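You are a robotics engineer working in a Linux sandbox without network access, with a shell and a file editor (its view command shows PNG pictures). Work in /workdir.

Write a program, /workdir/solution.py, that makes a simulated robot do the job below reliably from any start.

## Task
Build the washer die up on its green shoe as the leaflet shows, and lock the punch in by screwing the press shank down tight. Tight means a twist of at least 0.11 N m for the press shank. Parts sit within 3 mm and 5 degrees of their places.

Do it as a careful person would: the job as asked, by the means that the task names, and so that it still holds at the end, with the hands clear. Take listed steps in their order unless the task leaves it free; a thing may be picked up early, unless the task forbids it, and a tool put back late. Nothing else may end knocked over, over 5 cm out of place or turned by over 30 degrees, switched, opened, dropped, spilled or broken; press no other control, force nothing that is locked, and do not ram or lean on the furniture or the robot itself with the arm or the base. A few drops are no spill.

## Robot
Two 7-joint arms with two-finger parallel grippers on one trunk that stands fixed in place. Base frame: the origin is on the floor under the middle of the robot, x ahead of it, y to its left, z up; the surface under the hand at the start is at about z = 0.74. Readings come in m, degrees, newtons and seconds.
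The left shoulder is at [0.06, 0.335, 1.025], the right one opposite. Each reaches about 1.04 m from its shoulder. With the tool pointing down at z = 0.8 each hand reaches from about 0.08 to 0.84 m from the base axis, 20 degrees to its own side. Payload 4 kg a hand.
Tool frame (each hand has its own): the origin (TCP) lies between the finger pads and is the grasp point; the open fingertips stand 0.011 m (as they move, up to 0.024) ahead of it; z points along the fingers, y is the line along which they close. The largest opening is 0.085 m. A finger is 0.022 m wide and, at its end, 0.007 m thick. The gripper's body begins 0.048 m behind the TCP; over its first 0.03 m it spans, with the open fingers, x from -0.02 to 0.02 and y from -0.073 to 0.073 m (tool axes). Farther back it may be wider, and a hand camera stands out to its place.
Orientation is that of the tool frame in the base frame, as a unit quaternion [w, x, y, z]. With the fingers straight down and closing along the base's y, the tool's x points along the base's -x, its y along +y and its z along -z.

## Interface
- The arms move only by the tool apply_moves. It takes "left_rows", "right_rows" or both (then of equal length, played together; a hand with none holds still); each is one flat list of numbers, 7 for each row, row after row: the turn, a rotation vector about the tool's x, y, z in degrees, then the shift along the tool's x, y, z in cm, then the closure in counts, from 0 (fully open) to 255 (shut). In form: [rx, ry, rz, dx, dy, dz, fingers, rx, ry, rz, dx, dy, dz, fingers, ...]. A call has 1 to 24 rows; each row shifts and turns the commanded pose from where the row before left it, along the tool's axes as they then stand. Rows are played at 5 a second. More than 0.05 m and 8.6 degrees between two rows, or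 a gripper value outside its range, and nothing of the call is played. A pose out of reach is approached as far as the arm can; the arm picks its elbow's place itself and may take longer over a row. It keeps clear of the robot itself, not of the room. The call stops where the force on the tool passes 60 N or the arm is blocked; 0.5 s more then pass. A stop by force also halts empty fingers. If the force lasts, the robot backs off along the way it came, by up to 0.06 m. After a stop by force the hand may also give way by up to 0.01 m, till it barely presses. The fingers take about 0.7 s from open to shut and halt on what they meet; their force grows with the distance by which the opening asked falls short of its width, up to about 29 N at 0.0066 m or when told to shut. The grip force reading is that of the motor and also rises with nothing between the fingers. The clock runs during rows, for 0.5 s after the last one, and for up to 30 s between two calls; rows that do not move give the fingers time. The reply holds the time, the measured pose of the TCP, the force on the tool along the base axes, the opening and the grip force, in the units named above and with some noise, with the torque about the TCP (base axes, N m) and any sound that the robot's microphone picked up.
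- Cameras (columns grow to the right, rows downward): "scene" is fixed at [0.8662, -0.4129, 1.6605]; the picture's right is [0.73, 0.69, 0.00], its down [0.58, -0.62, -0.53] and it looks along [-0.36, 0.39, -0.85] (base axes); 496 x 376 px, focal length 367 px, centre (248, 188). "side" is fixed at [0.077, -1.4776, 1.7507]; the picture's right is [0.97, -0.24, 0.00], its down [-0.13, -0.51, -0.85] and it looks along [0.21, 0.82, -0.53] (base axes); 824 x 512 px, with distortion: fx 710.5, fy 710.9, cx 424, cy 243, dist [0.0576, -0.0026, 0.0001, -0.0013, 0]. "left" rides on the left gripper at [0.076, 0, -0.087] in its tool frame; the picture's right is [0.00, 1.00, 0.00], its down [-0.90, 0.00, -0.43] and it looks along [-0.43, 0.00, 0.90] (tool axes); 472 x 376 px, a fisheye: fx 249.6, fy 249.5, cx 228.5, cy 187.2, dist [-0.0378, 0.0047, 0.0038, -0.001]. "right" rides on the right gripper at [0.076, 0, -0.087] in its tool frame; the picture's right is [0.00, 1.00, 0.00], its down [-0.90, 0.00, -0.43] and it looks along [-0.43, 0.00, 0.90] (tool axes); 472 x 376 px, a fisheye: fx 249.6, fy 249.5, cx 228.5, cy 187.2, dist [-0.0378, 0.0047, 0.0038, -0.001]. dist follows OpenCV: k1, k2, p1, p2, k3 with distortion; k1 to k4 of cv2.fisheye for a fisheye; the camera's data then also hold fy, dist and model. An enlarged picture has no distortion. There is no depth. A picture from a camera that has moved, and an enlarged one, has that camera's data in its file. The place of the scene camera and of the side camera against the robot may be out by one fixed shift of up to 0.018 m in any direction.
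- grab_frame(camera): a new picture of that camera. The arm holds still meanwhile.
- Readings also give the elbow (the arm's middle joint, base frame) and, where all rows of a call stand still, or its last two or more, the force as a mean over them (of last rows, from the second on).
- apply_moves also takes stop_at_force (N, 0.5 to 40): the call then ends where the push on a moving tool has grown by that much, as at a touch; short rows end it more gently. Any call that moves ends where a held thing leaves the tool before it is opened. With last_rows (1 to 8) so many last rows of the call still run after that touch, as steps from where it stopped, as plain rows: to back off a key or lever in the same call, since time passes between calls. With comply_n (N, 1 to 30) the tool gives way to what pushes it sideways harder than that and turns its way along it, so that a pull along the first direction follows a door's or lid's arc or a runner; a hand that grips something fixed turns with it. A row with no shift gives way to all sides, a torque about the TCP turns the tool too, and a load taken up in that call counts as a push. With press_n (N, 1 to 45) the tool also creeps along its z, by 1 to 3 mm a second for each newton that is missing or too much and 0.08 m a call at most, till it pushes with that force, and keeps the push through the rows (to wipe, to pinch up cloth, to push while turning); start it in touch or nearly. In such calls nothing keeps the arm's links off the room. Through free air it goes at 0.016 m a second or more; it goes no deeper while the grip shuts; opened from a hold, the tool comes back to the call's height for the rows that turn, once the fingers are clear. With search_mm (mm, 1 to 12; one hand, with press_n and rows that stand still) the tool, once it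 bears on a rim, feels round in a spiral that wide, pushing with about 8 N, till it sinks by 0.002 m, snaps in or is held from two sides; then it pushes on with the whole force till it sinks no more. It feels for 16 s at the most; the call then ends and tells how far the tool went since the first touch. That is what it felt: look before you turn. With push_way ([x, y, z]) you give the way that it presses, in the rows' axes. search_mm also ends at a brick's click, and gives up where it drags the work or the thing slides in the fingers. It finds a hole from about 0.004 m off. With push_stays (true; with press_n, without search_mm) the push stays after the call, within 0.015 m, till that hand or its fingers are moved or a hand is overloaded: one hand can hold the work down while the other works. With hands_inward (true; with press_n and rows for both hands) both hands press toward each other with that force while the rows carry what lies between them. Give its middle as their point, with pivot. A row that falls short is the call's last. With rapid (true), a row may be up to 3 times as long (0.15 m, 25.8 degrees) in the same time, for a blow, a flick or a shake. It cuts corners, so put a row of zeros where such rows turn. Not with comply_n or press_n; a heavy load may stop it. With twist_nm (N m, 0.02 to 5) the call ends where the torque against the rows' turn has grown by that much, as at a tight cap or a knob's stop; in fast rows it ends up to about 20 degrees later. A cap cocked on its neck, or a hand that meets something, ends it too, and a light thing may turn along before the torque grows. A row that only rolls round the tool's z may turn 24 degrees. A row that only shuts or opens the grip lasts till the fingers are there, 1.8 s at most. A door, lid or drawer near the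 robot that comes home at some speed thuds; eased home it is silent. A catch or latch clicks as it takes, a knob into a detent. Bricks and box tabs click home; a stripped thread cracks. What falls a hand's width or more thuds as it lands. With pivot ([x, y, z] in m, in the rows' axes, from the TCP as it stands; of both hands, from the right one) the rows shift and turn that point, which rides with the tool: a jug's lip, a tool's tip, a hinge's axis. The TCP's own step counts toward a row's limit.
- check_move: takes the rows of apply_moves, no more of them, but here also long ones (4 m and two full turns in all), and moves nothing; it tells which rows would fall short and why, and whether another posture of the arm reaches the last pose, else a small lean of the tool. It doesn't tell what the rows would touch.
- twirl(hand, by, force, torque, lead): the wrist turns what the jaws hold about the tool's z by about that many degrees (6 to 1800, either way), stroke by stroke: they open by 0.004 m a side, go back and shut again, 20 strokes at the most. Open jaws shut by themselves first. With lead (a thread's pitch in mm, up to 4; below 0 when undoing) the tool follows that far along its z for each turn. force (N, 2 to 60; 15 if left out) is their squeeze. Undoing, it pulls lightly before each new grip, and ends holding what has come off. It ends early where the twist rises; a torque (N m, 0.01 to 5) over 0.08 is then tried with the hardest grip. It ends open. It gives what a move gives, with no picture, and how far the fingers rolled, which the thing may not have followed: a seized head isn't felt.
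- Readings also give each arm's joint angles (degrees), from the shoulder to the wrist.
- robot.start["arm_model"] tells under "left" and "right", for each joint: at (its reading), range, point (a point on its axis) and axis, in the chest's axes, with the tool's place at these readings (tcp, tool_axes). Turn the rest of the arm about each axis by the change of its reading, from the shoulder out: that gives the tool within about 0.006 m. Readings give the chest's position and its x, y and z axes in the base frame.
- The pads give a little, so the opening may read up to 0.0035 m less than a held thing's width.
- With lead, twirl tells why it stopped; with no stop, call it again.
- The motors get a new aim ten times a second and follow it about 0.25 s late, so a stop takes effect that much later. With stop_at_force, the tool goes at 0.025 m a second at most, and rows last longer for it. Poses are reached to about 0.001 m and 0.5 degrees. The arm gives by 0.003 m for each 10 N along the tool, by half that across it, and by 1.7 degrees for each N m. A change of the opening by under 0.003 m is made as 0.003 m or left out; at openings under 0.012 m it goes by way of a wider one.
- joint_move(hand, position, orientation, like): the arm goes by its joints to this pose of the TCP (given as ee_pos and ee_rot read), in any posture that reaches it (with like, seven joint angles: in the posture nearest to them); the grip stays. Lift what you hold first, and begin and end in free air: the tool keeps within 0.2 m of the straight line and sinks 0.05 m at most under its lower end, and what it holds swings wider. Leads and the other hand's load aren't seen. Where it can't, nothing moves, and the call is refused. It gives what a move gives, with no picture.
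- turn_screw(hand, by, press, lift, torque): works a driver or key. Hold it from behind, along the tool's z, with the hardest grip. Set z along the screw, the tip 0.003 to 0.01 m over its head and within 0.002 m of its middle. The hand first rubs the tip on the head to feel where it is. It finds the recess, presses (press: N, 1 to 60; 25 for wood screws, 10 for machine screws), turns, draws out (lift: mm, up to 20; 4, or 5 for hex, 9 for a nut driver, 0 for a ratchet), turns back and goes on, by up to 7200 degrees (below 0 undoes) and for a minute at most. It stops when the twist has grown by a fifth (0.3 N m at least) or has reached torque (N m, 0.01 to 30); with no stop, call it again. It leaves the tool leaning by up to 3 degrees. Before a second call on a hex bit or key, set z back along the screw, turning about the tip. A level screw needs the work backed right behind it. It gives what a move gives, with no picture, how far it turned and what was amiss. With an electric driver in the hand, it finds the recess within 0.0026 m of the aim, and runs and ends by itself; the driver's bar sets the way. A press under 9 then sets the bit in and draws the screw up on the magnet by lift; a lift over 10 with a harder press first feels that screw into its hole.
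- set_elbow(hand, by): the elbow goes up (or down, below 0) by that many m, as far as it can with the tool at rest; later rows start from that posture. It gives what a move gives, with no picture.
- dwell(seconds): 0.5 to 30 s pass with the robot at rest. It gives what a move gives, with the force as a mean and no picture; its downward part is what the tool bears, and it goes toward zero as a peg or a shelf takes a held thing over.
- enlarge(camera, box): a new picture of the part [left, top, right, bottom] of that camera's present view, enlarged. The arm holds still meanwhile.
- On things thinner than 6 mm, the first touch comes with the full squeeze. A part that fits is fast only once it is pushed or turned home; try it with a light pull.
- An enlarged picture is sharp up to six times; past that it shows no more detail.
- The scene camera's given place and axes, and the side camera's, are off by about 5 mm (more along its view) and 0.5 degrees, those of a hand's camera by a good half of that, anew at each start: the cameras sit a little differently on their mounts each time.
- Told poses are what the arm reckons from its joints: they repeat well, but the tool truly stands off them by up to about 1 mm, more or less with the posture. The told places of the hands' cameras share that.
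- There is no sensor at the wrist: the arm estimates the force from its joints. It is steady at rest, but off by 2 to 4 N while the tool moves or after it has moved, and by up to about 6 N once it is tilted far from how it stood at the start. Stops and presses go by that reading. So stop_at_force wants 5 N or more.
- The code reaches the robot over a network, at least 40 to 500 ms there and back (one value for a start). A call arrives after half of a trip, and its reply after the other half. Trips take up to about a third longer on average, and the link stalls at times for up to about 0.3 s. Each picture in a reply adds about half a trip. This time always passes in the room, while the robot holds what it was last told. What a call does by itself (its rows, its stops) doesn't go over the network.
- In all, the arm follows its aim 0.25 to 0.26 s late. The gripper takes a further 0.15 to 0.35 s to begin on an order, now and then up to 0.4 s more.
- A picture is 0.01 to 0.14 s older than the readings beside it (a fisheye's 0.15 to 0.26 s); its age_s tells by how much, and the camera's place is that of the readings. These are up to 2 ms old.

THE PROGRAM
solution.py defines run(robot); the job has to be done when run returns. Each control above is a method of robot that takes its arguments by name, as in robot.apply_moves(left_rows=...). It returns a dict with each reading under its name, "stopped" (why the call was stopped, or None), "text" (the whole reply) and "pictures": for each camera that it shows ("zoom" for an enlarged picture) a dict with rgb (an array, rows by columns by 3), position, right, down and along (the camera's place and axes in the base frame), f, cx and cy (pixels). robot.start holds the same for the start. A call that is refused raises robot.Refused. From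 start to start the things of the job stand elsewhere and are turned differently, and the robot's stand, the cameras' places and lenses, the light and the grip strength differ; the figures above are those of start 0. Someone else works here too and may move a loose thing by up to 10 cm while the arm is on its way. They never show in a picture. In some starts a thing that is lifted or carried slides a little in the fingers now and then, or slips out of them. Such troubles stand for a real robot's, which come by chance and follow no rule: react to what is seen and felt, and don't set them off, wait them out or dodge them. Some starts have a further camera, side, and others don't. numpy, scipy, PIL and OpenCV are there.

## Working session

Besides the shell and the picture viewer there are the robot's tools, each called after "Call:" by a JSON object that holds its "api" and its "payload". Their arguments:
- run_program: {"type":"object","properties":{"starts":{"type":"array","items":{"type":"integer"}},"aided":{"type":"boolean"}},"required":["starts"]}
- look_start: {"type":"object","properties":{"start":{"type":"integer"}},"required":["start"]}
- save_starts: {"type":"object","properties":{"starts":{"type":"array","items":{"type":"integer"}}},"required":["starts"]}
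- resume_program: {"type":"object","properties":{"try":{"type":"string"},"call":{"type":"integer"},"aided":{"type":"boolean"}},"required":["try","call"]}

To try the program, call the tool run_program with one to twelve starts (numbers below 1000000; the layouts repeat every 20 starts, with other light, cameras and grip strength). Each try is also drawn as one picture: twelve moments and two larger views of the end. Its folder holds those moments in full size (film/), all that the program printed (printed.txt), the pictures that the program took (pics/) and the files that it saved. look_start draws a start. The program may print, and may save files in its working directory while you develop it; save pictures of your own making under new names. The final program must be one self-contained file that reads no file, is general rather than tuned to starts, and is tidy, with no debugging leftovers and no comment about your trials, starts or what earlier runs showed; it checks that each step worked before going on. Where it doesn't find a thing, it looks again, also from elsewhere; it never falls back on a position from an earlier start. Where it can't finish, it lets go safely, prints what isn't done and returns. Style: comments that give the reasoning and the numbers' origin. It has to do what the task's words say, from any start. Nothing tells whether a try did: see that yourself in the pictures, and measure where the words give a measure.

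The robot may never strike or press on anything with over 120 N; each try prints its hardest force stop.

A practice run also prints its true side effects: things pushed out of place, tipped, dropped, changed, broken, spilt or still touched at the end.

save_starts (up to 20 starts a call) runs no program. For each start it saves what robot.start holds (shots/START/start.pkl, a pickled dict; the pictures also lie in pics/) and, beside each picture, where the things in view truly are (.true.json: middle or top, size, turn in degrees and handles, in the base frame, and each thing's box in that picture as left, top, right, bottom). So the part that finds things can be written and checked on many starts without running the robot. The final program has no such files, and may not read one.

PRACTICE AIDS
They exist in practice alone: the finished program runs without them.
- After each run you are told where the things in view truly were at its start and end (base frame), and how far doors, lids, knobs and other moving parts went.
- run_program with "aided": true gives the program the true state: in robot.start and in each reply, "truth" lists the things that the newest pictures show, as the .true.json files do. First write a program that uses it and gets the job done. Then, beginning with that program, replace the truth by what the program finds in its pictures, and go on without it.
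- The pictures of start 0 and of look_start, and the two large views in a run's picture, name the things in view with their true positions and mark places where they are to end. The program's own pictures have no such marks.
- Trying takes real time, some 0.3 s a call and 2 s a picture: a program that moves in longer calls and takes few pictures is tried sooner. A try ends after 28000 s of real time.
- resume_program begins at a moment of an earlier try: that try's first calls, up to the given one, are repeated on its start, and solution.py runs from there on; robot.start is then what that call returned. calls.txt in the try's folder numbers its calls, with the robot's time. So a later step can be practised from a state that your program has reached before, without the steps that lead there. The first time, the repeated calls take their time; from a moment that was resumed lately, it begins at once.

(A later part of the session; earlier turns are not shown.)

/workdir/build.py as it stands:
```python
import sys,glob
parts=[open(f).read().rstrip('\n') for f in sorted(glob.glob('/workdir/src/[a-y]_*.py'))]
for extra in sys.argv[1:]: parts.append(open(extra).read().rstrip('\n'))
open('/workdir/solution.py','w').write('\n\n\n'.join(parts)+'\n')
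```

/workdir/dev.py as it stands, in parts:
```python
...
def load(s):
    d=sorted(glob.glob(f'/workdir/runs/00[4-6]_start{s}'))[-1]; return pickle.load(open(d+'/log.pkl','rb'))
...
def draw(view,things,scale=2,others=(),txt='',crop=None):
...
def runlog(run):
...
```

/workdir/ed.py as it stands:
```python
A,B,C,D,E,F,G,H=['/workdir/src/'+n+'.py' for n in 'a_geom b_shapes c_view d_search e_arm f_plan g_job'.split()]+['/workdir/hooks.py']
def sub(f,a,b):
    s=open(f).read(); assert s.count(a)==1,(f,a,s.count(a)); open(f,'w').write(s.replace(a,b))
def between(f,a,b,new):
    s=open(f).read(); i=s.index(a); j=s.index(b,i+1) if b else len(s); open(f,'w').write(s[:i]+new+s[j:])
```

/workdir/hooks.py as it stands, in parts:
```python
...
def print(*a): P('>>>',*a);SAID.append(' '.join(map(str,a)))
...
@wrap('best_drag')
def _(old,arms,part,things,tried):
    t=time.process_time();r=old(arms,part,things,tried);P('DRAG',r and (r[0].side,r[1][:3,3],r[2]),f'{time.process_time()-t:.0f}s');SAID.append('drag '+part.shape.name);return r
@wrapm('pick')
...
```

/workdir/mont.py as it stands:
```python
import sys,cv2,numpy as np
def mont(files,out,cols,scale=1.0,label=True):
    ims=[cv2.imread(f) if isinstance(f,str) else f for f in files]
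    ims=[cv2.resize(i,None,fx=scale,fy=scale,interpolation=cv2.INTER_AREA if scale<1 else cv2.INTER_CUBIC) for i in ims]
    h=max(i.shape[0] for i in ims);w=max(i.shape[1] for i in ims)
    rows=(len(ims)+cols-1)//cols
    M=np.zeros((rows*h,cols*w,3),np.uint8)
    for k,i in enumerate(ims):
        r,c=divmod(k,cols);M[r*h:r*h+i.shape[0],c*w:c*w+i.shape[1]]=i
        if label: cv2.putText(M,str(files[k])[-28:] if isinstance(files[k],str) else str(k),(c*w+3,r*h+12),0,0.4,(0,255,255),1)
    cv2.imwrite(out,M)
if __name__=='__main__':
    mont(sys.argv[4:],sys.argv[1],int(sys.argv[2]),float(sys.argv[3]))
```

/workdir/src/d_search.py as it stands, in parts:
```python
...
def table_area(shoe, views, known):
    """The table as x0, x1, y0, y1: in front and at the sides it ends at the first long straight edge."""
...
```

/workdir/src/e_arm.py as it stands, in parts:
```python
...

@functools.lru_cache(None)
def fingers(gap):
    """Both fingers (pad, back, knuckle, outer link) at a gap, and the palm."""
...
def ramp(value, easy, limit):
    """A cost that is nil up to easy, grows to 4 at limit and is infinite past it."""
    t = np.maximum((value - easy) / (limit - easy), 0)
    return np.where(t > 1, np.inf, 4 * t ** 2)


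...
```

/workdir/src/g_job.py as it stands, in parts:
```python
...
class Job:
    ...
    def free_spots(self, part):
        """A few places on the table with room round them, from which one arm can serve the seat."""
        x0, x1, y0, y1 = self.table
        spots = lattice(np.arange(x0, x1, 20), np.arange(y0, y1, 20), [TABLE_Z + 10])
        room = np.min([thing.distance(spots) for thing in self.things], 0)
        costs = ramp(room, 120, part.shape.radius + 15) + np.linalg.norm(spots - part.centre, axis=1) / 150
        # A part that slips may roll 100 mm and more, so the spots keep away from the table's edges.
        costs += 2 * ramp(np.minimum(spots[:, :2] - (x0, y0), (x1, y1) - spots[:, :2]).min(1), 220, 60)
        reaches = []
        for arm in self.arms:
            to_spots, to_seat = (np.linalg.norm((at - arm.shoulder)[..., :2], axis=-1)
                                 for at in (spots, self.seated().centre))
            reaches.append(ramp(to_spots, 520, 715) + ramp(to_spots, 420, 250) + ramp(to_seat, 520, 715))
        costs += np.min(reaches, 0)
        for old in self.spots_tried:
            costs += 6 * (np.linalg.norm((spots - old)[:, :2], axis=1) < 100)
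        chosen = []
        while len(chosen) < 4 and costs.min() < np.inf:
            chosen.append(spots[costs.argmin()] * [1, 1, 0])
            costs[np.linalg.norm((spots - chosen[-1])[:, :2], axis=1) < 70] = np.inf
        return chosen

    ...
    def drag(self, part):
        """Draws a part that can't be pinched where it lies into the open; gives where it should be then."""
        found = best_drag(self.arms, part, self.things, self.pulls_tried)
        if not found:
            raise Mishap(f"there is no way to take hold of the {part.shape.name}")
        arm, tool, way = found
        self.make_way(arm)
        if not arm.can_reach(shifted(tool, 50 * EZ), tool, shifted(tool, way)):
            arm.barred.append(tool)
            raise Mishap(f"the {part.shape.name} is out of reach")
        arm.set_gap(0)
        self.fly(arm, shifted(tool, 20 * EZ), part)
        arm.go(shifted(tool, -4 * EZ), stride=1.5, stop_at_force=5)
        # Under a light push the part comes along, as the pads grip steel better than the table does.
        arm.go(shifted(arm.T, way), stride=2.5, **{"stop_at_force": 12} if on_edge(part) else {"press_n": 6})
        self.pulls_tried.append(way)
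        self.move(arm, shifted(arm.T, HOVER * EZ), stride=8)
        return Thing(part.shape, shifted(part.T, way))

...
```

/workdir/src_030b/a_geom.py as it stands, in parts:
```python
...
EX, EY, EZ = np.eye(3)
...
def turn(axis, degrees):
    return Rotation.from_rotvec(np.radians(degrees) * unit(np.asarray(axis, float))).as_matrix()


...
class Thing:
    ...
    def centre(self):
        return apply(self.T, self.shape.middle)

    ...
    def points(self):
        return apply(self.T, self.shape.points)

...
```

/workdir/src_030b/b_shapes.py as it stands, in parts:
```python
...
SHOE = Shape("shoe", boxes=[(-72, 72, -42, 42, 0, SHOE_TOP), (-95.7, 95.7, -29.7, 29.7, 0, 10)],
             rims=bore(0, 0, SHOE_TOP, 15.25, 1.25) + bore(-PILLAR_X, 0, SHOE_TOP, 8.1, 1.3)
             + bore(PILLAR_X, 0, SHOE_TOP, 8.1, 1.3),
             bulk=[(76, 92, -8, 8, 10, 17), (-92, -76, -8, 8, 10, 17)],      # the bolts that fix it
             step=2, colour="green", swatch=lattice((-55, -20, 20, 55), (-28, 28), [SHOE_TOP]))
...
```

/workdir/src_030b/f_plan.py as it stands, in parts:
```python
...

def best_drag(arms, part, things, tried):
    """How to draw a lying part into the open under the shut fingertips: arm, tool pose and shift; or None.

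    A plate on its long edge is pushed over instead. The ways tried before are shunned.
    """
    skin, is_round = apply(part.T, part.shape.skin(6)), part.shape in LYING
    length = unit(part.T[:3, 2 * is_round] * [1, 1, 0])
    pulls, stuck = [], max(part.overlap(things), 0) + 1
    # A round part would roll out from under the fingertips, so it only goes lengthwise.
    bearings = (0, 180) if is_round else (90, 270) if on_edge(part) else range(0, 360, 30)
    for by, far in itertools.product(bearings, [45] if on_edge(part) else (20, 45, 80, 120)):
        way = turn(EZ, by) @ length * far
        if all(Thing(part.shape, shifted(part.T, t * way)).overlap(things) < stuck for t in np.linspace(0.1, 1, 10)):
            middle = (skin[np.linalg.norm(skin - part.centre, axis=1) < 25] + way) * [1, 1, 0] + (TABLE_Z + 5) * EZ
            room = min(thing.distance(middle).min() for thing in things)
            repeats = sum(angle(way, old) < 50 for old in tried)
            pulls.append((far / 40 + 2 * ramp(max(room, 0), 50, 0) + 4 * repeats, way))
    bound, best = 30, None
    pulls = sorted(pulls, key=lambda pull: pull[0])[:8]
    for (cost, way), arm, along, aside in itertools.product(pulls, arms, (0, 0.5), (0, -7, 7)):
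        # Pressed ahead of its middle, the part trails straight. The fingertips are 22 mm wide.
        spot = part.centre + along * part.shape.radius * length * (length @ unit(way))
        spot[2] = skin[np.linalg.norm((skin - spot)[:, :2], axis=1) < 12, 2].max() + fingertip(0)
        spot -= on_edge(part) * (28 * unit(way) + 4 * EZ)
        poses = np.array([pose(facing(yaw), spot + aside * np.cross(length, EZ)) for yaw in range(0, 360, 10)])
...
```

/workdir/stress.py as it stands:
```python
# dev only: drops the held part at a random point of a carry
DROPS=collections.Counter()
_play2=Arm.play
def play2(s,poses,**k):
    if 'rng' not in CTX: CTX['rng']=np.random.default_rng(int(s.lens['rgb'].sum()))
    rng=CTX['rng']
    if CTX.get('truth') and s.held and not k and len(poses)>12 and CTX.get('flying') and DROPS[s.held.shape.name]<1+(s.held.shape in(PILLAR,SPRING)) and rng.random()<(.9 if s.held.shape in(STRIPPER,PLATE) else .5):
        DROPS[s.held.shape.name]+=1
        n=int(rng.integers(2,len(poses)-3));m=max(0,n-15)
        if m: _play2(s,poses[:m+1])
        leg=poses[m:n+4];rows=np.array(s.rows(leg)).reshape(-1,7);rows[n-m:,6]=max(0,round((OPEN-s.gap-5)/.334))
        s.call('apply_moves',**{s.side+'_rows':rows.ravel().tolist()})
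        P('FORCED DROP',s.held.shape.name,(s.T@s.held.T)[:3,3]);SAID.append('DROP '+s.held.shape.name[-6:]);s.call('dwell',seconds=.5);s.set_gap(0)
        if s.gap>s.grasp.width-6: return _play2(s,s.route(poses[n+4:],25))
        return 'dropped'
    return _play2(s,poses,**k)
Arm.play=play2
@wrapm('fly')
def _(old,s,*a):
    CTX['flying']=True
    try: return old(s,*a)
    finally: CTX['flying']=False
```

```bash
cd /workdir && python3 build.py; grep -n -B14 -A14 "DRAG" runs/033_start69/log.txt | cut -c1-230 | head -70; echo; grep -n -A6 "DRAG" runs/033_start7[03]/log.txt | cut -c1-230; grep -n -B12 -A3 "won't go in" runs/033_start73/log.txt | cut -c1-220
```

```text
68-[ 698.9] PLAN guide pillar left final=True pitch 0 w 16 cost 0.0 pick [513.9 314.7 848.7] lean 0 [476.  51.  20.] place [475.4  46.  844.1] lean 0 [524.  54. -90.] 0s
69-[ 708.8]   hover d [-0.1  0.  -0. ] guide pillar at [513.7 314.7 800.5] tilt 0.2 score 0.63 err [-0.3 -0.3 -0.5] true tilt 0
70-[ 716.2]   picked gap 15.6 joints [-16.  32. -26.  98.  17.  54.  31.]
71-[ 721.7]   inhand d [ 0.2 -0.  -0.6] ang [0.1 0.  0. ] guide pillar at [474.2  46.  842.1] tilt 0.4 score 0.58 err [ 0.2 -1.   0.1] true tilt 0
72-[ 729.8]   let go: foot [475.2  45.6 744.8] F [-2.6  1.1  2.4] joints [ 31.  39.  -5.  91.   4.  50. -75.]
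73-[ 741.5]   close(2) guide pillar at [475.1  45.6 795.9] tilt 0.1 score 0.52 err [ 0.1 -0.4 -0.1] true tilt 0 from [475.4  46.  796. ] 3s
74-[ 741.5] PLAN stripper plate left final=True pitch 0 w 39.6 cost 0.6 pick [ 312.8 -195.   785.2] lean 0 [592.  54.  18.] place [475.4  -0.  799.8] lean 0 [542.  51.  34.] 0s
75-[ 752.8]   hover d [ 0.9  0.9 -0.2] stripper plate at [ 313.7 -194.1  767.2] tilt 0.1 score 0.63 err [-0.3  0.9 -0.8] true tilt 0
76-[ 760.7]   picked gap 40.1 joints [ 48.  54. -34.  72.  30.  63.   7.]
77-[ 762.5] FORCED DROP stripper plate [ 371.4 -125.5  804.9]
78-[ 765.1] >>> Trying again: the part slipped out of the fingers.
79-[ 774.0]   close(2) stripper plate at [ 340.3 -136.5  762.1] tilt 10.9 score 0.54 err [0.3 0.5 0.1] true tilt 11 from [ 371.4 -125.3  745.3] 8s
80-[ 795.4]   close(4) stripper plate at [ 340.5 -136.7  761.9] tilt 11.3 score 0.50 err [ 0.5  0.3 -0.1] true tilt 11 from [ 340.3 -136.5  762.1] 8s
81-[ 795.4] PLAN none stripper plate at [ 340.5 -136.7  761.9] tilt 11.3 score 0.50 err [ 0.5  0.3 -0.1] true tilt 11
82:[ 795.4] DRAG ('left', array([ 340.5, -136.7,  793. ]), array([-120. ,   -2.5,    0. ])) 1s
83-[ 832.6]    SHORT left goal [ 221.  -139.1  791.5] at [ 220.4 -140.6  737. ] tw 0.1 49 [ 44.  60. -48.  95.  56.  52.  65.] {'press_n': 6}
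84-[ 843.3]   close(2) stripper plate at [ 233.7 -173.6  798.8] tilt 64.6 score 0.18 err [159.7   1.4 732.8] true tilt 90 from [ 220.5 -139.1  761.9] 21s
85-[ 843.3] SURVEY
86-[ 902.8]  overview stripper plate: [ 873. -552.  768.] 0.11 [ 726. -333.  745.] 0.10 [ 851. -540.  769.] 0.08 7s
87-[ 902.8]  overview stripper plate: False [ 873. -552.  768.] 0.11 [ 726. -333.  745.] 0.10 [ 851. -540.  769.] 0.08 7s
88-[ 938.4]   close(2) stripper plate at [ 835.4 -571.7  757.8] tilt 111.5 score 0.35 err [ 761.4 -396.7  691.8] true tilt 90 from [ 873.  -552.1  768.2] 11s
89-[ 959.8]   close(4) stripper plate at [ 795.7 -571.8  758. ] tilt 111.5 score 0.29 err [ 721.7 -396.8  692. ] true tilt 90 from [ 835.4 -571.7  757.8] 15s
90-[ 995.7]   close(4) stripper plate at [ 796.5 -572.   756.4] tilt 111.5 score 0.15 err [ 722.5 -397.   690.4] true tilt 90 from [ 795.7 -571.8  758. ] 13s
91-[1022.6]   close(2) stripper plate at [ 742.5 -374.8  797.5] tilt 58.6 score 0.08 err [ 668.5 -199.8  731.5] true tilt 90 from [ 726.2 -333.4  745.3] 10s
92-[1044.2]   close(2) stripper plate at [ 840.5 -553.1  813.7] tilt 84.1 score 0.24 err [ 766.5 -378.1  747.7] true tilt 90 from [ 850.7 -540.4  768.6] 8s
93-[1075.5]   close(4) stripper plate at [ 822.  -568.8  760.2] tilt 83.6 score 0.22 err [ 748.  -393.8  694.2] true tilt 90 from [ 840.5 -553.1  813.7] 17s
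94-[1110.3]   close(4) stripper plate at [ 776.6 -568.5  761.9] tilt 89.5 score 0.21 err [ 702.6 -393.5  695.9] true tilt 90 from [ 822.  -568.8  760.2] 19s
95-[1110.3]  overview stripper plate: True [674. 114. 890.] 0.60 [633.  47. 822.] 0.16 36s
96-[1153.2]   close(2) stripper plate at [680.2 110.3 896.7] tilt 51.7 score 0.13 err [606.2 285.3 830.7] true tilt 90 from [673.6 114.3 889.9] 9s

runs/033_start70/log.txt:71:[ 777.3] DRAG ('left', array([395. , -14.1, 775.2]), array([ -5.9, -19.1,   0. ])) 0s
runs/033_start70/log.txt-72-[ 798.9]     apply_moves left [396.9 -14.9 774.2] F [-1.1  0.7  1.8] [ 15.  56. -52.  97.  54.  55.  81.] stopped in row 15 (left hand): the force on the tool changed by as much as was asked; the comman
runs/033_start70/log.txt-73-[ 813.1]   close(2) stripper plate at [389.6 -31.9 745.6] tilt 178.4 score 0.52 err [-0.4 -0.9  0.6] true tilt 180 from [389.1 -33.3 746.1] 13s
runs/033_start70/log.txt-74-[ 813.1] PLAN stripper plate left final=True pitch 0 w 39.6 cost 2.2 pick [389.1 -31.7 766.4] lean 2 [489.  39.  39.] place [475.7  -0.9 802.8] lean 0 [543.  51.  34.] 0s
runs/033_start70/log.txt-75-[ 834.4]   hover d [-0.1  0.   0.1] stripper plate at [389.5 -32.  745.7] tilt 178.4 score 0.60 err [-0.5 -1.   0.7] true tilt 180
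runs/033_start70/log.txt-76-[ 843.2]   picked gap 39.9 joints [ 22.  48. -42.  97.  41.  50.  26.]
runs/033_start70/log.txt-77-[ 847.7]   inhand d [-0.5  0.5  1. ] ang [-2.5 -0.2 -0. ] stripper plate at [475.2  -0.5 875.7] tilt 2.3 score 0.62 err [ 0.2 -0.5  0.7] true tilt 178
--
runs/033_start73/log.txt:118:[1174.9] DRAG ('right', array([ 517.4, -151.7,  803.2]), array([11.1, 16.6,  0. ])) 1s
runs/033_start73/log.txt-119-[1201.4]   close(2) punch plate at [ 522.9 -156.5  750.5] tilt 178.5 score 0.68 err [ 0.9  0.5 -0.5] true tilt 180 from [ 528.5 -135.1  756. ] 4s
runs/033_start73/log.txt-120-[1215.3] PLAN punch plate left final=False pitch -130 w 43.8 cost 1.6 pick [ 527.  -149.6  768.8] lean 50 [647.  61. 112.] place [554.7 253.5 814.1] lean 40 [560.  62. -58.] 1s
runs/033_start73/log.txt-121-[1223.2]   hover d [ 0.2 -0.9  0.6] punch plate at [ 523.1 -157.5  751.1] tilt 178.6 score 0.66 err [ 1.1 -0.5  0.1] true tilt 180
runs/033_start73/log.txt-122-[1230.7]   picked gap 43.9 joints [  5.  78. -56.  59.   5.  56.  89.]
runs/033_start73/log.txt-123-[1233.4]     apply_moves left [537.5 -22.9 827.7] F [ 1.5  0.3 -0.6] [ -6.  66. -43.  73. -10.  56.  45.] stopped in row 12 (left hand): the held thing left the tool; the commanded pose is now the meas
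runs/033_start73/log.txt-124-[1233.4] >>> Trying again: the part slipped out of the fingers.
155-[1453.6] PLAN piercing punch right final=True pitch 0 w 18 cost 2.2 pick [ 649.7 -262.9  824.7] lean 0 [606.  63.  11.] place [425.9 -50.2 867.1] lean 0 [489.  52. 101.] 1s
156-[1465.8]   hover d [ 0.5 -0.   0.1] piercing punch at [ 649.9 -263.   775.2] tilt 0.1 score 0.65 err [0.9 0.  1.2] true tilt 0
157-[1472.7]   picked gap 18.2 joints [ -3.  49. -19.  68.  16.  66.  -5.]
158-[1477.9]   inhand d [-0.5 -0.5  2.5] ang [ 0.1 -0.1  0. ] piercing punch at [426.  -48.7 898.2] tilt 0.2 score 0.62 err [1.  0.3 1.2] true tilt 0
159-[1483.1]     apply_moves right [425.9 -49.9 929.1] F [-1.4  1.5  2.4] [ 32.  28.  -8.  93.   4.  60. -86.] stopped in row 7 (right hand): the force on the tool changed by as much as was asked; the commanded pose now 
160-[1498.0]     apply_moves right [423.7 -46.3 919.9] F [-1.8  1.3  0.5] [ 33.  28.  -7.  95.   4.  58. -87.] the right tool went since the first touch: [-0.0022, 0.0037, -0.0089] stopped in row 3 (right hand): it sank 
161-[1501.6]   inhand d [-0.5 -0.2 -9.4] ang [ 0.6 -1.6  0.1] piercing punch at [424.  -45.6 909.7] tilt 1.6 score 0.66 err [ 1.  -0.6  0.7] true tilt 2
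162-[1507.2]     apply_moves right [426.6 -51.6 919.7] F [-0.4  2.1  2.1] [ 34.  28.  -6.  94.   6.  59. -87.] stopped in row 7 (right hand): the force on the tool changed by as much as was asked; the commanded pose now 
163-[1524.4]     apply_moves right [427.3 -56.8 915.3] F [4.2 1.9 8.9] [ 34.  28.  -6.  96.   6.  57. -86.] the right tool went since the first touch: [0.0003, -0.0056, -0.0042]
164-[1527.9]   inhand d [-0.7 -0.2 -4.2] ang [ 0.5 -0.7 -0. ] piercing punch at [425.6 -57.3 899.6] tilt 0.6 score 0.65 err [ 0.6 -0.3  0.6] true tilt 1
165-[1540.7]     apply_moves right [422.9 -48.7 865.8] F [0.1 0.3 1.2] [ 36.  32.  -4.  98.   7.  50. -90.] stopped in row 16 (right hand): the force on the tool changed by as much as was asked; the commanded pose now li
166-[1557.9]     apply_moves right [426.7 -51.1 865.5] F [-1.2  0.8 10.3] [ 36.  32.  -4.  98.   6.  50. -89.] the right tool went since the first touch: [0.004, -0.0029, -0.0001]
167:[1562.3] >>> Trying again: the piercing punch won't go in.
168-[1566.4]   inhand d [-0.5  0.3 -0.1] ang [-0.5 -1.5  0. ] piercing punch at [569.1 -63.7 798.8] tilt 1.7 score 0.55 err [1.1 0.3 0.8] true tilt 2
169-[1572.0]   let go: foot [570.5 -64.1 741.2] F [-1.5 -0.2  6.8] joints [ 31.  49.   3.  76.   2.  56. -90.]
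170-[1589.6]   close(2) piercing punch at [570.4 -64.2 774.6] tilt 0.4 score 0.64 err [ 0.4 -0.2  0.6] true tilt 0 from [570.  -64.2 774.5] 3s
```

```bash
cd /workdir && export OMP_NUM_THREADS=1; cat > /tmp/e1.py <<'EOF'
from ed import *
sub(F,'''@functools.lru_cache(None)
def grasps(shape):''','''def inset(table, points):
    """How far points lie inside the table's edges (x0, x1, y0, y1)."""
    return np.minimum(points[..., :2] - table[::2], table[1::2] - points[..., :2]).min(-1)


@functools.lru_cache(None)
def grasps(shape):''')
sub(F,"def best_drag(arms, part, things, tried):","def best_drag(arms, part, things, table, tried):")
sub(F,"""        way = turn(EZ, by) @ length * far
        if all(""","""        way = turn(EZ, by) @ length * far
        # A part falls once its middle passes the table's edge; 40 mm allow for its slewing and for a misjudged edge.
        margin = inset(table, part.centre + way)
        if margin < min(40, inset(table, part.centre)):
            continue
        if all(""")
sub(F,"pulls.append((far / 40 + 2 * ramp(max(room, 0), 50, 0) + 4 * repeats, way))","pulls.append((far / 40 + 2 * ramp(max(room, 0), 50, 0) + ramp(max(margin, 0), 120, 0) + 4 * repeats, way))")
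sub(G,"best_drag(self.arms, part, self.things, self.pulls_tried)","best_drag(self.arms, part, self.things, self.table, self.pulls_tried)")
sub(G,"ramp(np.minimum(spots[:, :2] - (x0, y0), (x1, y1) - spots[:, :2]).min(1), 220, 60)","ramp(inset(self.table, spots), 220, 60)")
sub(H,"""def _(old,arms,part,things,tried):
    t=time.process_time();r=old(arms,part,things,tried)""","""def _(old,arms,part,things,table,tried):
    t=time.process_time();r=old(arms,part,things,table,tried)""")
EOF
PYTHONPATH=. python3 /tmp/e1.py; awk 'length>120 {print FILENAME": "FNR}' src/*.py; cat t22.py | head -30; grep -c DRAG runs/0[23]*/log.txt | grep -v ':0'
```

```text
from dev import *
st=pickle.load(open('shots/0/start.pkl','rb'))
class R: start=st
for f in ('v/cases1.pkl','v/cases2.pkl'):
  for s,n,T,K,table,si in pickle.load(open(f,'rb')):
    J=Job(R);K=[Thing(SH[a],b) for a,b in K];part=Thing(SH[n],T);t=time.process_time()
    d=best_drag(J.arms,part,K,[]);print(s,n,part.centre.round(),d and (d[0].side,d[1][:3,3]-part.centre,d[2]),round(time.process_time()-t))
runs/023_start40/log.txt:9
runs/023_start43/log.txt:10
runs/026_start49/log.txt:9
runs/026_start50/log.txt:1
runs/030_start64/log.txt:1
runs/030_start65/log.txt:1
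runs/030_start68/log.txt:1
runs/033_start69/log.txt:1
runs/033_start70/log.txt:1
runs/033_start73/log.txt:1
```

```bash
cd /workdir && export OMP_NUM_THREADS=1; cat > t40.py <<'EOF'
from dev import *
import re
st=pickle.load(open('shots/0/start.pkl','rb'))
class R: start=st
ims=[]
for run in ('033_start69','033_start70','033_start73','030_start64','030_start65','030_start68','026_start50'):
    line=[l for l in open(f'runs/{run}/log.txt') if 'DRAG' in l][0];t=float(line[1:7])
    L=runlog(run);l=[x for x in L if x['tag']=='close' and x['t']<=t+.1][-1]
    S=[x for x in L if x['tag']=='survey'][0];cal=[x for x in L if x['tag']=='calib']
    K=l['known'];shoe=[k for k in K if k.shape is SHOE][0]
    for v in S['views'][:4]: v.mount=cal[-1]['views'][0].mount
    for v in S['views'][4:]: v.mount=cal[0]['views'][0].mount
    table=table_area(shoe,S['views'],K)
    J=Job(R);part=l['r'][0];d=best_drag(J.arms,part,K,table,[])
    print(run,part.shape.name,part.centre.round(),np.round(table),'old',line.split('array')[-1][:28],'new',d and (d[0].side,(d[1][:3,3]-part.centre).round(),d[2].round()))
    if run=='033_start69': cv2.imwrite('v/m.png',np.hstack([cv2.resize(draw(v,[part],1,K),(450,450)) for v in l['views'][:4]]))
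EOF
python3 t40.py
```

```text
033_start69 stripper plate [ 340. -137.  762.] [ 271.  900. -554.  650.] old ([-120. ,   -2.5,    0. ]))  new ('left', array([ 0.,  0., 31.]), array([-2., 80.,  0.]))
033_start70 stripper plate [395. -14. 746.] [ 272.  900. -553.  650.] old ([ -5.9, -19.1,   0. ])) 0s
 new ('left', array([ 0.,  0., 29.]), array([ -6., -19.,   0.]))
033_start73 piercing punch [ 575. -218.  748.] [ 222.  900. -602.  650.] old ([11.1, 16.6,  0. ])) 1s
 new ('right', array([ 0.,  0., 31.]), array([ 16., -12.,   0.]))
030_start64 stripper plate [ 463. -102.  745.] [ 322.  900. -554.  650.] old ([-42.7,  14.3,   0. ])) 1s
 new ('left', array([ 0.,  0., 29.]), array([-43.,  14.,   0.]))
030_start65 guide pillar [592. 181. 747.] [ 219.  900. -554.  650.] old ([ 16.3, 118.9,   0. ])) 1s
 new ('left', array([ 7., -1., 32.]), array([ 16., 119.,   0.]))
030_start68 stripper plate [ 411. -144.  767.] [ 271.  900. -504.  650.] old ([-19.4,  40.6,   0. ])) 0s
 new ('left', array([ 0.,  0., 37.]), array([-19.,  41.,   0.]))
026_start50 stripper plate [ 464. -123.  746.] [ 271.  900. -548.  650.] old ([ 79.1, -12.1,   0. ])) 1s
 new ('left', array([ 0.,  0., 29.]), array([ 79., -12.,   0.]))
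```

View /workdir/v/m.png

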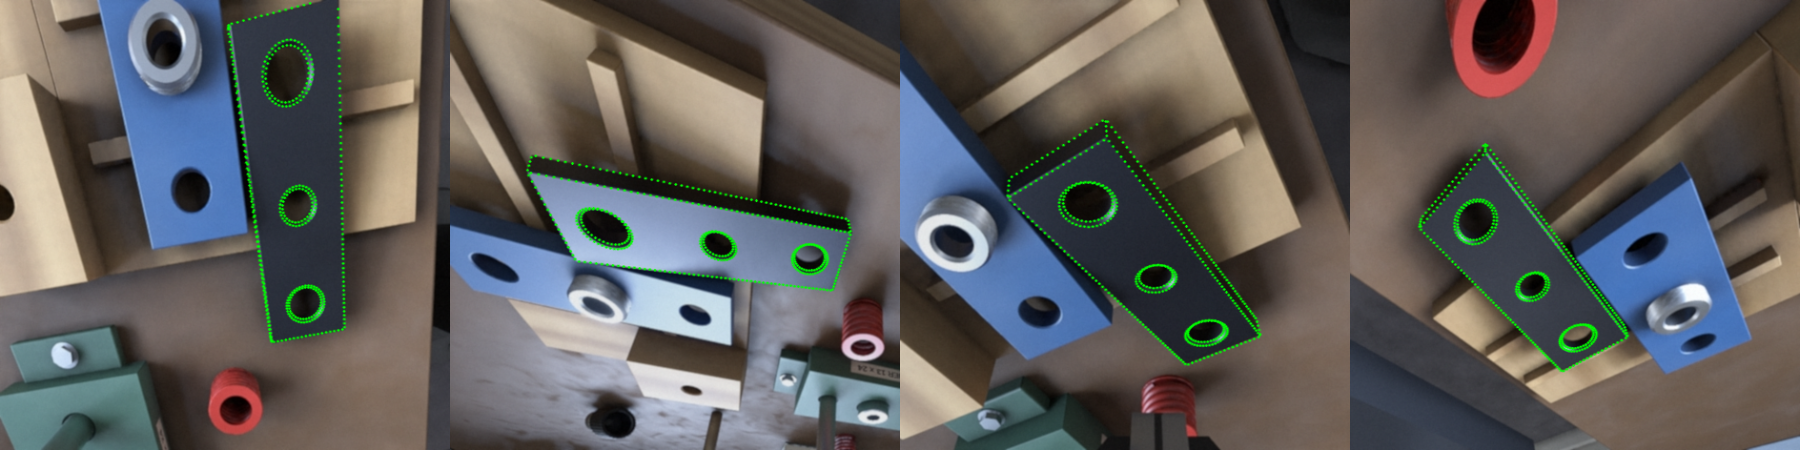

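```bash
cd /workdir && python3 build.py hooks.py stress.py
```

```text
(no output)
```

Call:
{"api": "run_program", "payload": {"starts": [69,74,75,76,77,78], "aided": true}}

```text
start 69: the program ran to its end; ended at 1473 s after 740 calls; force stops 0; side effects: die spring on the floor; picture: runs/034_start69/film.png
truly, at the start (base frame, m): guide pillar middle [0.514, 0.315, 0.801], turned -83.0 degrees; die spring middle [0.619, 0.015, 0.756], turned 155.0 degrees; guide pillar middle [0.525, 0.228, 0.801], turned -83.0 degrees; die spring middle [0.384, -0.044, 0.756], turned -80.0 degrees; die ring middle [0.45, 0.178, 0.75], turned -179.0 degrees; stripper plate middle [0.314, -0.195, 0.768], turned -91.0 degrees; punch plate middle [0.386, -0.195, 0.774], turned -91.0 degrees; piercing punch middle [0.598, -0.154, 0.774], turned 175.0 degrees; press shank middle [0.631, -0.27, 0.758], turned -46.0 degrees; pillar holder middle [0.454, 0.263, 0.76], turned -83.0 degrees; plate holder middle [0.386, -0.195, 0.762], turned -91.0 degrees; washer die leaflet middle [0.773, 0.141, 0.873], turned -94.0 degrees
truly, at the end (base frame, m): guide pillar middle [0.475, 0.046, 0.796], turned -70.0 degrees; die spring middle [0.476, -0.046, 0.803], turned -62.0 degrees; guide pillar middle [0.475, -0.046, 0.796], turned -173.0 degrees; die spring middle [0.186, -0.117, 0.014], turned -145.0 degrees; die ring middle [0.475, 0.0, 0.767], turned -176.0 degrees; stripper plate middle [0.475, 0.0, 0.782], turned -90.0 degrees; punch plate middle [0.386, -0.195, 0.774], turned -91.0 degrees; piercing punch middle [0.598, -0.154, 0.774], turned 175.0 degrees; press shank middle [0.631, -0.27, 0.758], turned -46.0 degrees; pillar holder middle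 [0.454, 0.263, 0.76], turned -83.0 degrees; plate holder middle [0.386, -0.195, 0.762], turned -91.0 degrees
DROP e ring | slip. | the die ring is no longer where it was. | the die ring is no longer where it was. | the fingers shut to 0 mm on a part 30 mm wide. | the die ring is no longer where it was. | DROP spring | slip. | DROP spring | slip. | Stopped, as the die spring can't be found. Parts not fitted: die spring, punch plate, piercing punch, press shank. The press shank is not known to be tight. | END t=1473 cpu=334

start 74: the program ran to its end; ended at 2860 s after 1281 calls; force stops 0; side effects: none; picture: runs/034_start74/film.png
truly, at the start (base frame, m): guide pillar middle [0.416, 0.158, 0.801], turned -94.0 degrees; die spring middle [0.533, 0.223, 0.756], turned 75.0 degrees; guide pillar middle [0.409, 0.07, 0.801], turned -94.0 degrees; die spring middle [0.263, -0.135, 0.756], turned 11.0 degrees; die ring middle [0.478, 0.0, 0.755], turned -72.0 degrees; stripper plate middle [0.314, -0.357, 0.768], turned -90.0 degrees; punch plate middle [0.386, -0.357, 0.774], turned -90.0 degrees; piercing punch middle [0.52, -0.371, 0.774], turned 103.0 degrees; press shank middle [0.526, -0.49, 0.758], turned -32.0 degrees; pillar holder middle [0.347, 0.119, 0.76], turned -94.0 degrees; plate holder middle [0.386, -0.357, 0.762], turned -90.0 degrees; washer die leaflet middle [0.799, 0.041, 0.873], turned -96.0 degrees
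truly, at the end (base frame, m): guide pillar middle [0.425, -0.054, 0.796], turned 68.0 degrees; die spring middle [0.425, -0.055, 0.803], turned -97.0 degrees; guide pillar middle [0.424, -0.146, 0.796], turned -45.0 degrees; die spring middle [0.424, -0.146, 0.803], turned 90.0 degrees; die ring middle [0.425, -0.1, 0.767], turned 61.0 degrees; stripper plate middle [0.425, -0.1, 0.782], turned -90.0 degrees; punch plate middle [0.425, -0.1, 0.83], turned -92.0 degrees; piercing punch middle [0.425, -0.1, 0.818], turned 94.0 degrees; press shank middle [0.425, -0.1, 0.856], turned 4.0 degrees; plate holder middle [0.386, -0.357, 0.762], turned -90.0 degrees; red t-shirt middle [0.455, 0.776, 0.781], its own corners (two of the hem, then the upper outer ends) [[0.319, 0.82, 0.742], [0.455, 0.794, 0.741], [0.369, 0.699, 0.743], [0.385, 0.855, 0.741]], the middle of its top edge [0.594, 0.767, 0.749], 13% lying open
DROP e ring | slip. | DROP pillar | slip. | DROP pillar | slip. | DROP  plate | slip. | slip. | DROP  plate | slip. | DROP  punch | slip. | slip. | slip. | DROP  shank | slip. | DONE. | END t=2860 cpu=790

start 75: the program ran to its end; ended at 1946 s after 814 calls; force stops 0; side effects: none; picture: runs/034_start75/film.png
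truly, at the start (base frame, m): guide pillar middle [0.556, 0.252, 0.801], turned -95.0 degrees; die spring middle [0.65, 0.243, 0.756], turned -34.0 degrees; guide pillar middle [0.548, 0.164, 0.801], turned -95.0 degrees; die spring middle [0.644, -0.086, 0.756], turned -153.0 degrees; die ring middle [0.6, 0.064, 0.75], turned -28.0 degrees; stripper plate middle [0.404, -0.226, 0.768], turned -112.0 degrees; punch plate middle [0.471, -0.253, 0.774], turned -112.0 degrees; piercing punch middle [0.75, -0.235, 0.774], turned -1.0 degrees; press shank middle [0.646, -0.401, 0.758], turned 154.0 degrees; pillar holder middle [0.486, 0.214, 0.76], turned -95.0 degrees; plate holder middle [0.471, -0.253, 0.762], turned -112.0 degrees; washer die leaflet middle [0.857, 0.178, 0.873], turned -72.0 degrees
truly, at the end (base frame, m): guide pillar middle [0.525, -0.004, 0.796], turned -112.0 degrees; die spring middle [0.525, -0.004, 0.803], turned -85.0 degrees; guide pillar middle [0.525, -0.096, 0.796], turned -135.0 degrees; die spring middle [0.525, -0.095, 0.803], turned 17.0 degrees; die ring middle [0.525, -0.05, 0.767], turned -125.0 degrees; stripper plate middle [0.525, -0.05, 0.782], turned -90.0 degrees; punch plate middle [0.461, -0.462, 0.806], turned 75.0 degrees; piercing punch middle [0.75, -0.235, 0.774], turned -1.0 degrees; press shank middle [0.646, -0.401, 0.758], turned 154.0 degrees; plate holder middle [0.47, -0.253, 0.762], turned -112.0 degrees; pillar holder middle [0.486, 0.214, 0.76], turned -95.0 degrees
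slip. | DROP pillar | slip. | DROP pillar | slip. | DROP  plate | slip. | DROP spring | slip. | DROP spring | slip. | DROP  plate | slip. | Stopped, as the punch plate can't be found. Parts not fitted: punch plate, piercing punch, press shank. The press shank is not known to be tight. | END t=1946 cpu=485

start 76: the program ran to its end; ended at 2017 s after 976 calls; force stops 0; side effects: none; picture: runs/034_start76/film.png
truly, at the start (base frame, m): guide pillar middle [0.694, 0.11, 0.801], turned -128.0 degrees; die spring middle [0.446, -0.108, 0.756], turned 170.0 degrees; guide pillar middle [0.64, 0.041, 0.801], turned -128.0 degrees; die spring middle [0.385, 0.005, 0.756], turned 125.0 degrees; die ring middle [0.623, 0.183, 0.764], turned 88.0 degrees; stripper plate middle [0.44, -0.224, 0.768], turned -128.0 degrees; punch plate middle [0.497, -0.268, 0.774], turned -128.0 degrees; piercing punch middle [0.646, -0.09, 0.774], turned 18.0 degrees; press shank middle [0.585, -0.207, 0.758], turned 174.0 degrees; plate holder middle [0.497, -0.268, 0.762], turned -128.0 degrees; pillar holder middle [0.615, 0.117, 0.76], turned -128.0 degrees
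truly, at the end (base frame, m): guide pillar middle [0.525, -0.004, 0.796], turned 125.0 degrees; die spring middle [0.524, -0.003, 0.803], turned 130.0 degrees; guide pillar middle [0.525, -0.096, 0.796], turned -107.0 degrees; die spring middle [0.526, -0.095, 0.803], turned 50.0 degrees; die ring middle [0.525, -0.05, 0.767], turned 80.0 degrees; stripper plate middle [0.525, -0.05, 0.782], turned -89.0 degrees; punch plate middle [0.525, -0.05, 0.83], turned -89.0 degrees; piercing punch middle [0.525, -0.05, 0.818], turned -53.0 degrees; press shank middle [0.525, -0.05, 0.856], turned 74.0 degrees; plate holder middle [0.497, -0.27, 0.762], turned -128.0 degrees
DROP pillar | slip. | drag guide pillar | DROP pillar | slip. | slip. | DROP  plate | slip. | drag stripper plate | the die spring is no longer where it was. | DROP spring | slip. | DROP spring | slip. | DROP  plate | slip. | slip. | slip. | DROP  shank | slip. | DONE. | END t=2017 cpu=383

start 77: the program ran to its end; ended at 4612 s after 1390 calls; force stops 0; side effects: none; picture: runs/034_start77/film.png
truly, at the start (base frame, m): guide pillar middle [0.656, 0.389, 0.801], turned -97.0 degrees; die spring middle [0.705, 0.117, 0.756], turned -137.0 degrees; guide pillar middle [0.646, 0.301, 0.801], turned -97.0 degrees; die spring middle [0.555, -0.021, 0.756], turned -93.0 degrees; die ring middle [0.515, 0.441, 0.756], turned -139.0 degrees; stripper plate middle [0.447, -0.159, 0.768], turned -80.0 degrees; punch plate middle [0.518, -0.146, 0.774], turned -80.0 degrees; piercing punch middle [0.797, -0.034, 0.774], turned -31.0 degrees; press shank middle [0.735, -0.157, 0.758], turned 7.0 degrees; pillar holder middle [0.586, 0.353, 0.76], turned -97.0 degrees; plate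 holder middle [0.518, -0.146, 0.762], turned -80.0 degrees; washer die leaflet middle [0.924, 0.268, 0.873], turned -100.0 degrees
truly, at the end (base frame, m): guide pillar middle [0.512, 0.285, 0.748], turned -97.0 degrees; die spring middle [0.705, 0.117, 0.756], turned -137.0 degrees; guide pillar middle [0.575, 0.054, 0.796], turned 112.0 degrees; die spring middle [0.555, -0.021, 0.756], turned -93.0 degrees; die ring middle [0.575, 0.1, 0.767], turned 63.0 degrees; stripper plate middle [0.452, -0.202, 0.768], turned -69.0 degrees; punch plate middle [0.52, -0.176, 0.774], turned -69.0 degrees; piercing punch middle [0.797, -0.034, 0.774], turned -31.0 degrees; press shank middle [0.735, -0.157, 0.758], turned 7.0 degrees; pillar holder middle [0.586, 0.35, 0.76], turned -97.0 degrees; plate holder middle [0.52, -0.176, 0.762], turned -69.0 degrees
DROP pillar | slip. | drag guide pillar | drag guide pillar | there is no way to take hold of the guide pillar. | drag guide pillar | there is no way to take hold of the guide pillar. | drag guide pillar | there is no way to take hold of the guide pillar. | drag guide pillar | there is no way to take hold of the guide pillar. | drag guide pillar | there is no way to take hold of the guide pillar. | drag guide pillar | drag guide pillar | there is no way to take hold of the guide pillar. | drag guide pillar | drag guide pillar | there is no way to take hold of the guide pillar. | drag guide pillar | there is no way to take hold of the guide pillar. | drag guide pillar | there is no way to take hold of the guide pillar. | drag guide pillar | Stopped, as the guide pillar could not be fitted. Parts not fitted: guide pillar, stripper plate, die spring, die spring, punch plate, piercing punch, press shank. The press shank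 is not known to be tight. | END t=4612 cpu=2708

start 78: the program ran to its end; ended at 1758 s after 761 calls; force stops 0; side effects: none; picture: runs/034_start78/film.png
truly, at the start (base frame, m): guide pillar middle [0.536, 0.224, 0.801], turned -120.0 degrees; die spring middle [0.559, 0.082, 0.756], turned -99.0 degrees; guide pillar middle [0.492, 0.148, 0.801], turned -120.0 degrees; die spring middle [0.504, 0.09, 0.756], turned 171.0 degrees; die ring middle [0.261, 0.078, 0.75], turned -142.0 degrees; stripper plate middle [0.311, -0.22, 0.768], turned -120.0 degrees; punch plate middle [0.373, -0.256, 0.774], turned -120.0 degrees; piercing punch middle [0.49, -0.129, 0.748], turned -130.0 degrees; press shank middle [0.569, -0.142, 0.758], turned -116.0 degrees; pillar holder middle [0.457, 0.218, 0.76], turned -120.0 degrees; washer die leaflet middle [0.759, 0.274, 0.873], turned -101.0 degrees; plate holder middle [0.373, -0.256, 0.762], turned -120.0 degrees
truly, at the end (base frame, m): guide pillar middle [0.425, 0.046, 0.796], turned 124.0 degrees; die spring middle [0.425, 0.046, 0.803], turned 21.0 degrees; guide pillar middle [0.425, -0.046, 0.796], turned 78.0 degrees; die spring middle [0.426, -0.045, 0.803], turned 115.0 degrees; die ring middle [0.425, 0.0, 0.767], turned -12.0 degrees; stripper plate middle [0.425, 0.001, 0.782], turned -89.0 degrees; punch plate middle [0.425, 0.001, 0.83], turned -89.0 degrees; piercing punch middle [0.425, 0.001, 0.818], turned -113.0 degrees; press shank middle [0.425, 0.001, 0.856], turned -41.0 degrees; plate holder middle [0.371, -0.26, 0.762], turned -118.0 degrees; pillar holder middle [0.457, 0.218, 0.76], turned -120.0 degrees; washer die leaflet middle [0.759, 0.274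, 0.873], turned -101.0 degrees
truly, parts that move: right window handle turns from 0 (shut) to 90 (open) degrees: 0 at the start, 0 to 0 on the way, 0 at the end
DROP e ring | slip. | DROP  plate | slip. | DROP  plate | slip. | DROP  punch | slip. | DROP  shank | slip. | DONE. | END t=1757 cpu=381
```

```bash
cd /workdir && python3 build.py; echo == 75; grep -n "FORCED DROP punch plate" -A22 runs/034_start75/log.txt | grep -v "overview.*: \[" | cut -c1-200 | head -24; echo == 77; grep -n "FORCED DROP" -A70 runs/034_start77/log.txt | grep -v overview | cut -c1-190 | head -42
```

```text
== 75
118:[1285.7] FORCED DROP punch plate [524.7 -49.9 875. ]
119-[1289.1] >>> Trying again: the part slipped out of the fingers.
120-[1298.2]   close(2) punch plate at [488.7 -89.5 857.2] tilt 64.8 score 0.20 err [ 74.7 -11.5 106.2] true tilt 180 from [525.1 -49.6 830. ] 21s
121-[1330.5]   close(4) punch plate at [445.2 -98.4 759.8] tilt 160.9 score 0.21 err [ 31.2 -20.4   8.8] true tilt 180 from [488.7 -89.5 857.2] 43s
122-[1376.0]   close(4) punch plate at [414.2 -78.  750.6] tilt 178.9 score 0.61 err [ 0.2  0.  -0.4] true tilt 180 from [445.2 -98.4 759.8] 10s
123-[1376.0] PLAN punch plate right final=False pitch 140 w 43.8 cost 1.6 pick [409.9 -74.2 770. ] lean 40 [433.  57. -24.] place [ 456.1 -480.4  811.6] lean 50 [ 505.   64. -141.] 1s
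124-[1402.1]   hover d [ 0.5 -0.6 -0.1] punch plate at [414.8 -78.4 750.5] tilt 179.7 score 0.63 err [ 0.8 -0.4 -0.5] true tilt 180
125-[1411.1]   picked gap 44.2 joints [ 44.  47. -27. 111.  69.  66.  24.]
126-[1418.3]   inhand d [ 0.7 -0.3  0.2] ang [-0.  -0.1  0.3] punch plate at [ 460.9 -460.5  832.9] tilt 90.2 score 0.62 err [ 0.9  0.5 -1.1] true tilt 90
127-[1425.6]     apply_moves right [ 455.8 -481.6  811. ] F [-1.1 -3.   1. ] [-54.  54.  -8.  93. 143. -69. -32.] stopped in row 8 (right hand): the force on the tool changed by as much as was asked; 
128-[1425.6]   let go: foot [ 458.3 -472.6  805.5] F [-1.1 -3.   1. ] joints [-54.  54.  -8.  93. 143. -69. -32.]
129-[1448.0]     joint_move right [ 449.7 -470.4 1059.9] F [ 0.1 -1.4  0.3] [-51.  20. -44.  86.  14.  80. 142.] 
130-[1457.4]   close(2) punch plate at [ 477.4 -477.4  808.1] tilt 90.1 score 0.24 err [ 16.4 -15.4   2.1] true tilt 90 from [ 461.1 -461.6  806. ] 13s
131-[1479.9]   close(4) punch plate at [ 467.  -484.   805.7] tilt 90.0 score 0.14 err [  6.  -22.   -0.3] true tilt 90 from [ 477.4 -477.4  808.1] 18s
132-[1479.9] SURVEY
133-[1549.5]  overview punch plate: 1s
134-[1549.5]  overview punch plate: False 1s
135-[1549.5]  overview punch plate: True [762.  80. 818.] 0.53 [770.  54. 819.] 0.23 9s
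136-[1576.5]   close(2) punch plate at [761.2  81.  817.8] tilt 56.3 score 0.00 err [300.2 543.   11.8] true tilt 90 from [761.8  80.  817.7] 5s
137-[1593.2]   close(2) punch plate at [769.3  59.3 818.5] tilt 53.0 score 0.05 err [308.3 521.3  12.5] true tilt 90 from [770.   54.5 818.6] 8s
138-[1593.2]  overview punch plate: False 1s
139-[1593.2] SURVEY
== 77
63:[ 976.9] FORCED DROP guide pillar [594.6 201.6 794.5]
64-[ 979.6] >>> Trying again: the part slipped out of the fingers.
65-[ 987.6]   close(2) guide pillar at [573.5 178.6 759.5] tilt 90.1 score 0.28 err [  60.5 -109.4   11.5] true tilt 90 from [594.4 201.7 791.1] 13s
66-[1013.6]   close(4) guide pillar at [573.6 178.6 759.4] tilt 89.9 score 0.23 err [  60.6 -109.4   11.4] true tilt 90 from [573.5 178.6 759.5] 22s
67-[1046.2]   close(4) guide pillar at [583.  179.7 760.2] tilt 89.7 score 0.20 err [  70.  -108.3   12.2] true tilt 90 from [573.6 178.6 759.4] 24s
68-[1046.2] SURVEY
71-[1141.0]   close(2) stripper plate at [ 847.3 -471.4  807.5] tilt 98.2 score 0.15 err [ 400.3 -312.4   39.5] true tilt 0 from [ 882.9 -445.8  744.8] 4s
72-[1152.8]   close(2) stripper plate at [ 829.7 -471.2  806.5] tilt 98.2 score 0.20 err [ 382.7 -312.2   38.5] true tilt 0 from [ 849.6 -445.7  744.6] 8s
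73-[1183.0]   close(4) stripper plate at [ 848.7 -447.3  746.2] tilt 4.3 score 0.09 err [ 401.7 -288.3  -21.8] true tilt 0 from [ 829.7 -471.2  806.5] 11s
74-[1205.2]   close(2) stripper plate at [ 445.7 -159.4  767.3] tilt 1.9 score 0.69 err [-1.3 -0.4 -0.7] true tilt 0 from [ 443.8 -173.   743.8] 5s
75-[1222.8]   close(4) stripper plate at [ 445.7 -159.5  767.6] tilt 0.5 score 0.62 err [-1.3 -0.5 -0.4] true tilt 0 from [ 445.7 -159.4  767.3] 7s
77-[1240.9]     joint_move right [ 450.4 -469.3 1060.1] F [-1.4 -1.  -1. ] [-51.  20. -44.  86.  14.  80. 141.] 
78-[1249.2]   close(2) guide pillar at [623.9 307.6 792.5] tilt 89.3 score 0.22 err [110.9  19.6  44.5] true tilt 90 from [646.4 302.  801.7] 16s
79-[1274.5]   close(4) guide pillar at [616.6 336.4 780.3] tilt 87.6 score 0.26 err [103.6  48.4  32.3] true tilt 90 from [623.9 307.6 792.5] 25s
80-[1314.0]   close(4) guide pillar at [616.7 336.3 779.8] tilt 87.8 score 0.26 err [103.7  48.3  31.8] true tilt 90 from [616.6 336.4 780.3] 25s
81-[1356.0]   close(2) guide pillar at [ 421.5 -151.4  759. ] tilt 90.1 score 0.41 err [-153.5 -205.4  -37. ] true tilt 0 from [ 423.2 -175.2  761.5] 13s
82-[1379.1]   close(4) guide pillar at [ 419.  -152.   759.9] tilt 89.5 score 0.35 err [-156.  -206.   -36.1] true tilt 0 from [ 421.5 -151.4  759. ] 27s
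84-[1426.9]   close(2) press shank at [ 734.9 -157.8  757.7] tilt 103.1 score 0.63 err [-0.1 -0.8 -0.3] true tilt 103 from [ 736.2 -156.7  757.7] 4s
85-[1426.9] PLAN none guide pillar at [ 419.  -152.   759.9] tilt 89.5 score 0.35 err [-156.  -206.   -36.1] true tilt 0
86-[1426.9] DRAG ('left', array([ 412.1, -153.2,  792. ]), array([  3.4, -19.7,   0. ])) 2s
87-[1478.3]    SHORT left goal [ 416.  -172.5  788.2] at [ 416.4 -172.2  778.6] tw 0.2 9 [ 34.  68. -53.  65.  52.  70.  86.] {'press_n': 6}
88-[1495.8]   close(2) guide pillar at [ 420.8 -156.9  760.5] tilt 90.3 score 0.49 err [-154.2 -210.9  -35.5] true tilt 0 from [ 422.5 -171.7  759.9] 17s
89-[1495.8] PLAN none guide pillar at [ 420.8 -156.9  760.5] tilt 90.3 score 0.49 err [-154.2 -210.9  -35.5] true tilt 0
90-[1495.8] DRAG None 2s
91-[1495.8] >>> Trying again: there is no way to take hold of the guide pillar.
92-[1533.7]   close(2) guide pillar at [ 420.6 -156.2  760.3] tilt 90.3 score 0.46 err [-154.4 -210.2  -35.7] true tilt 0 from [ 420.8 -156.9  760.5] 14s
93-[1533.7] PLAN none guide pillar at [ 420.6 -156.2  760.3] tilt 90.3 score 0.46 err [-154.4 -210.2  -35.7] true tilt 0
94-[1533.7] DRAG None 2s
95-[1533.7] >>> Trying again: there is no way to take hold of the guide pillar.
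96-[1571.9]   close(2) guide pillar at [ 419.2 -142.9  760.7] tilt 90.2 score 0.45 err [-155.8 -196.9  -35.3] true tilt 0 from [ 420.6 -156.2  760.3] 15s
97-[1601.8]   close(4) guide pillar at [ 421.4 -156.2  761.2] tilt 90.5 score 0.45 err [-153.6 -210.2  -34.8] true tilt 0 from [ 419.2 -142.9  760.7] 24s
98-[1601.8] PLAN none guide pillar at [ 421.4 -156.2  761.2] tilt 90.5 score 0.45 err [-153.6 -210.2  -34.8] true tilt 0
99-[1601.8] DRAG None 2s
100-[1601.8] >>> Trying again: there is no way to take hold of the guide pillar.
101-[1641.2]   close(2) guide pillar at [ 414.  -156.3  778.4] tilt 90.0 score 0.40 err [-161.  -210.3  -17.6] true tilt 0 from [ 421.4 -156.2  761.2] 15s
102-[1667.3]   close(4) guide pillar at [ 421.5 -154.8  760. ] tilt 90.6 score 0.42 err [-153.5 -208.8  -36. ] true tilt 0 from [ 414.  -156.3  778.4] 25s
103-[1667.3] PLAN none guide pillar at [ 421.5 -154.8  760. ] tilt 90.6 score 0.42 err [-153.5 -208.8  -36. ] true tilt 0
104-[1667.3] DRAG None 2s
105-[1667.3] >>> Trying again: there is no way to take hold of the guide pillar.
106-[1707.0]   close(2) guide pillar at [ 422.1 -163.5  759.5] tilt 90.0 score 0.31 err [-152.9 -217.5  -36.5] true tilt 0 from [ 421.5 -154.8  760. ] 17s
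107-[1735.2]   close(4) guide pillar at [ 422.1 -164.1  757.9] tilt 90.0 score 0.29 err [-152.9 -218.1  -38.1] true tilt 0 from [ 422.1 -163.5  759.5] 26s
108-[1774.6]   close(4) guide pillar at [ 421.3 -153.7  760.5] tilt 90.2 score 0.42 err [-153.7 -207.7  -35.5] true tilt 0 from [ 422.1 -164.1  757.9] 26s
```

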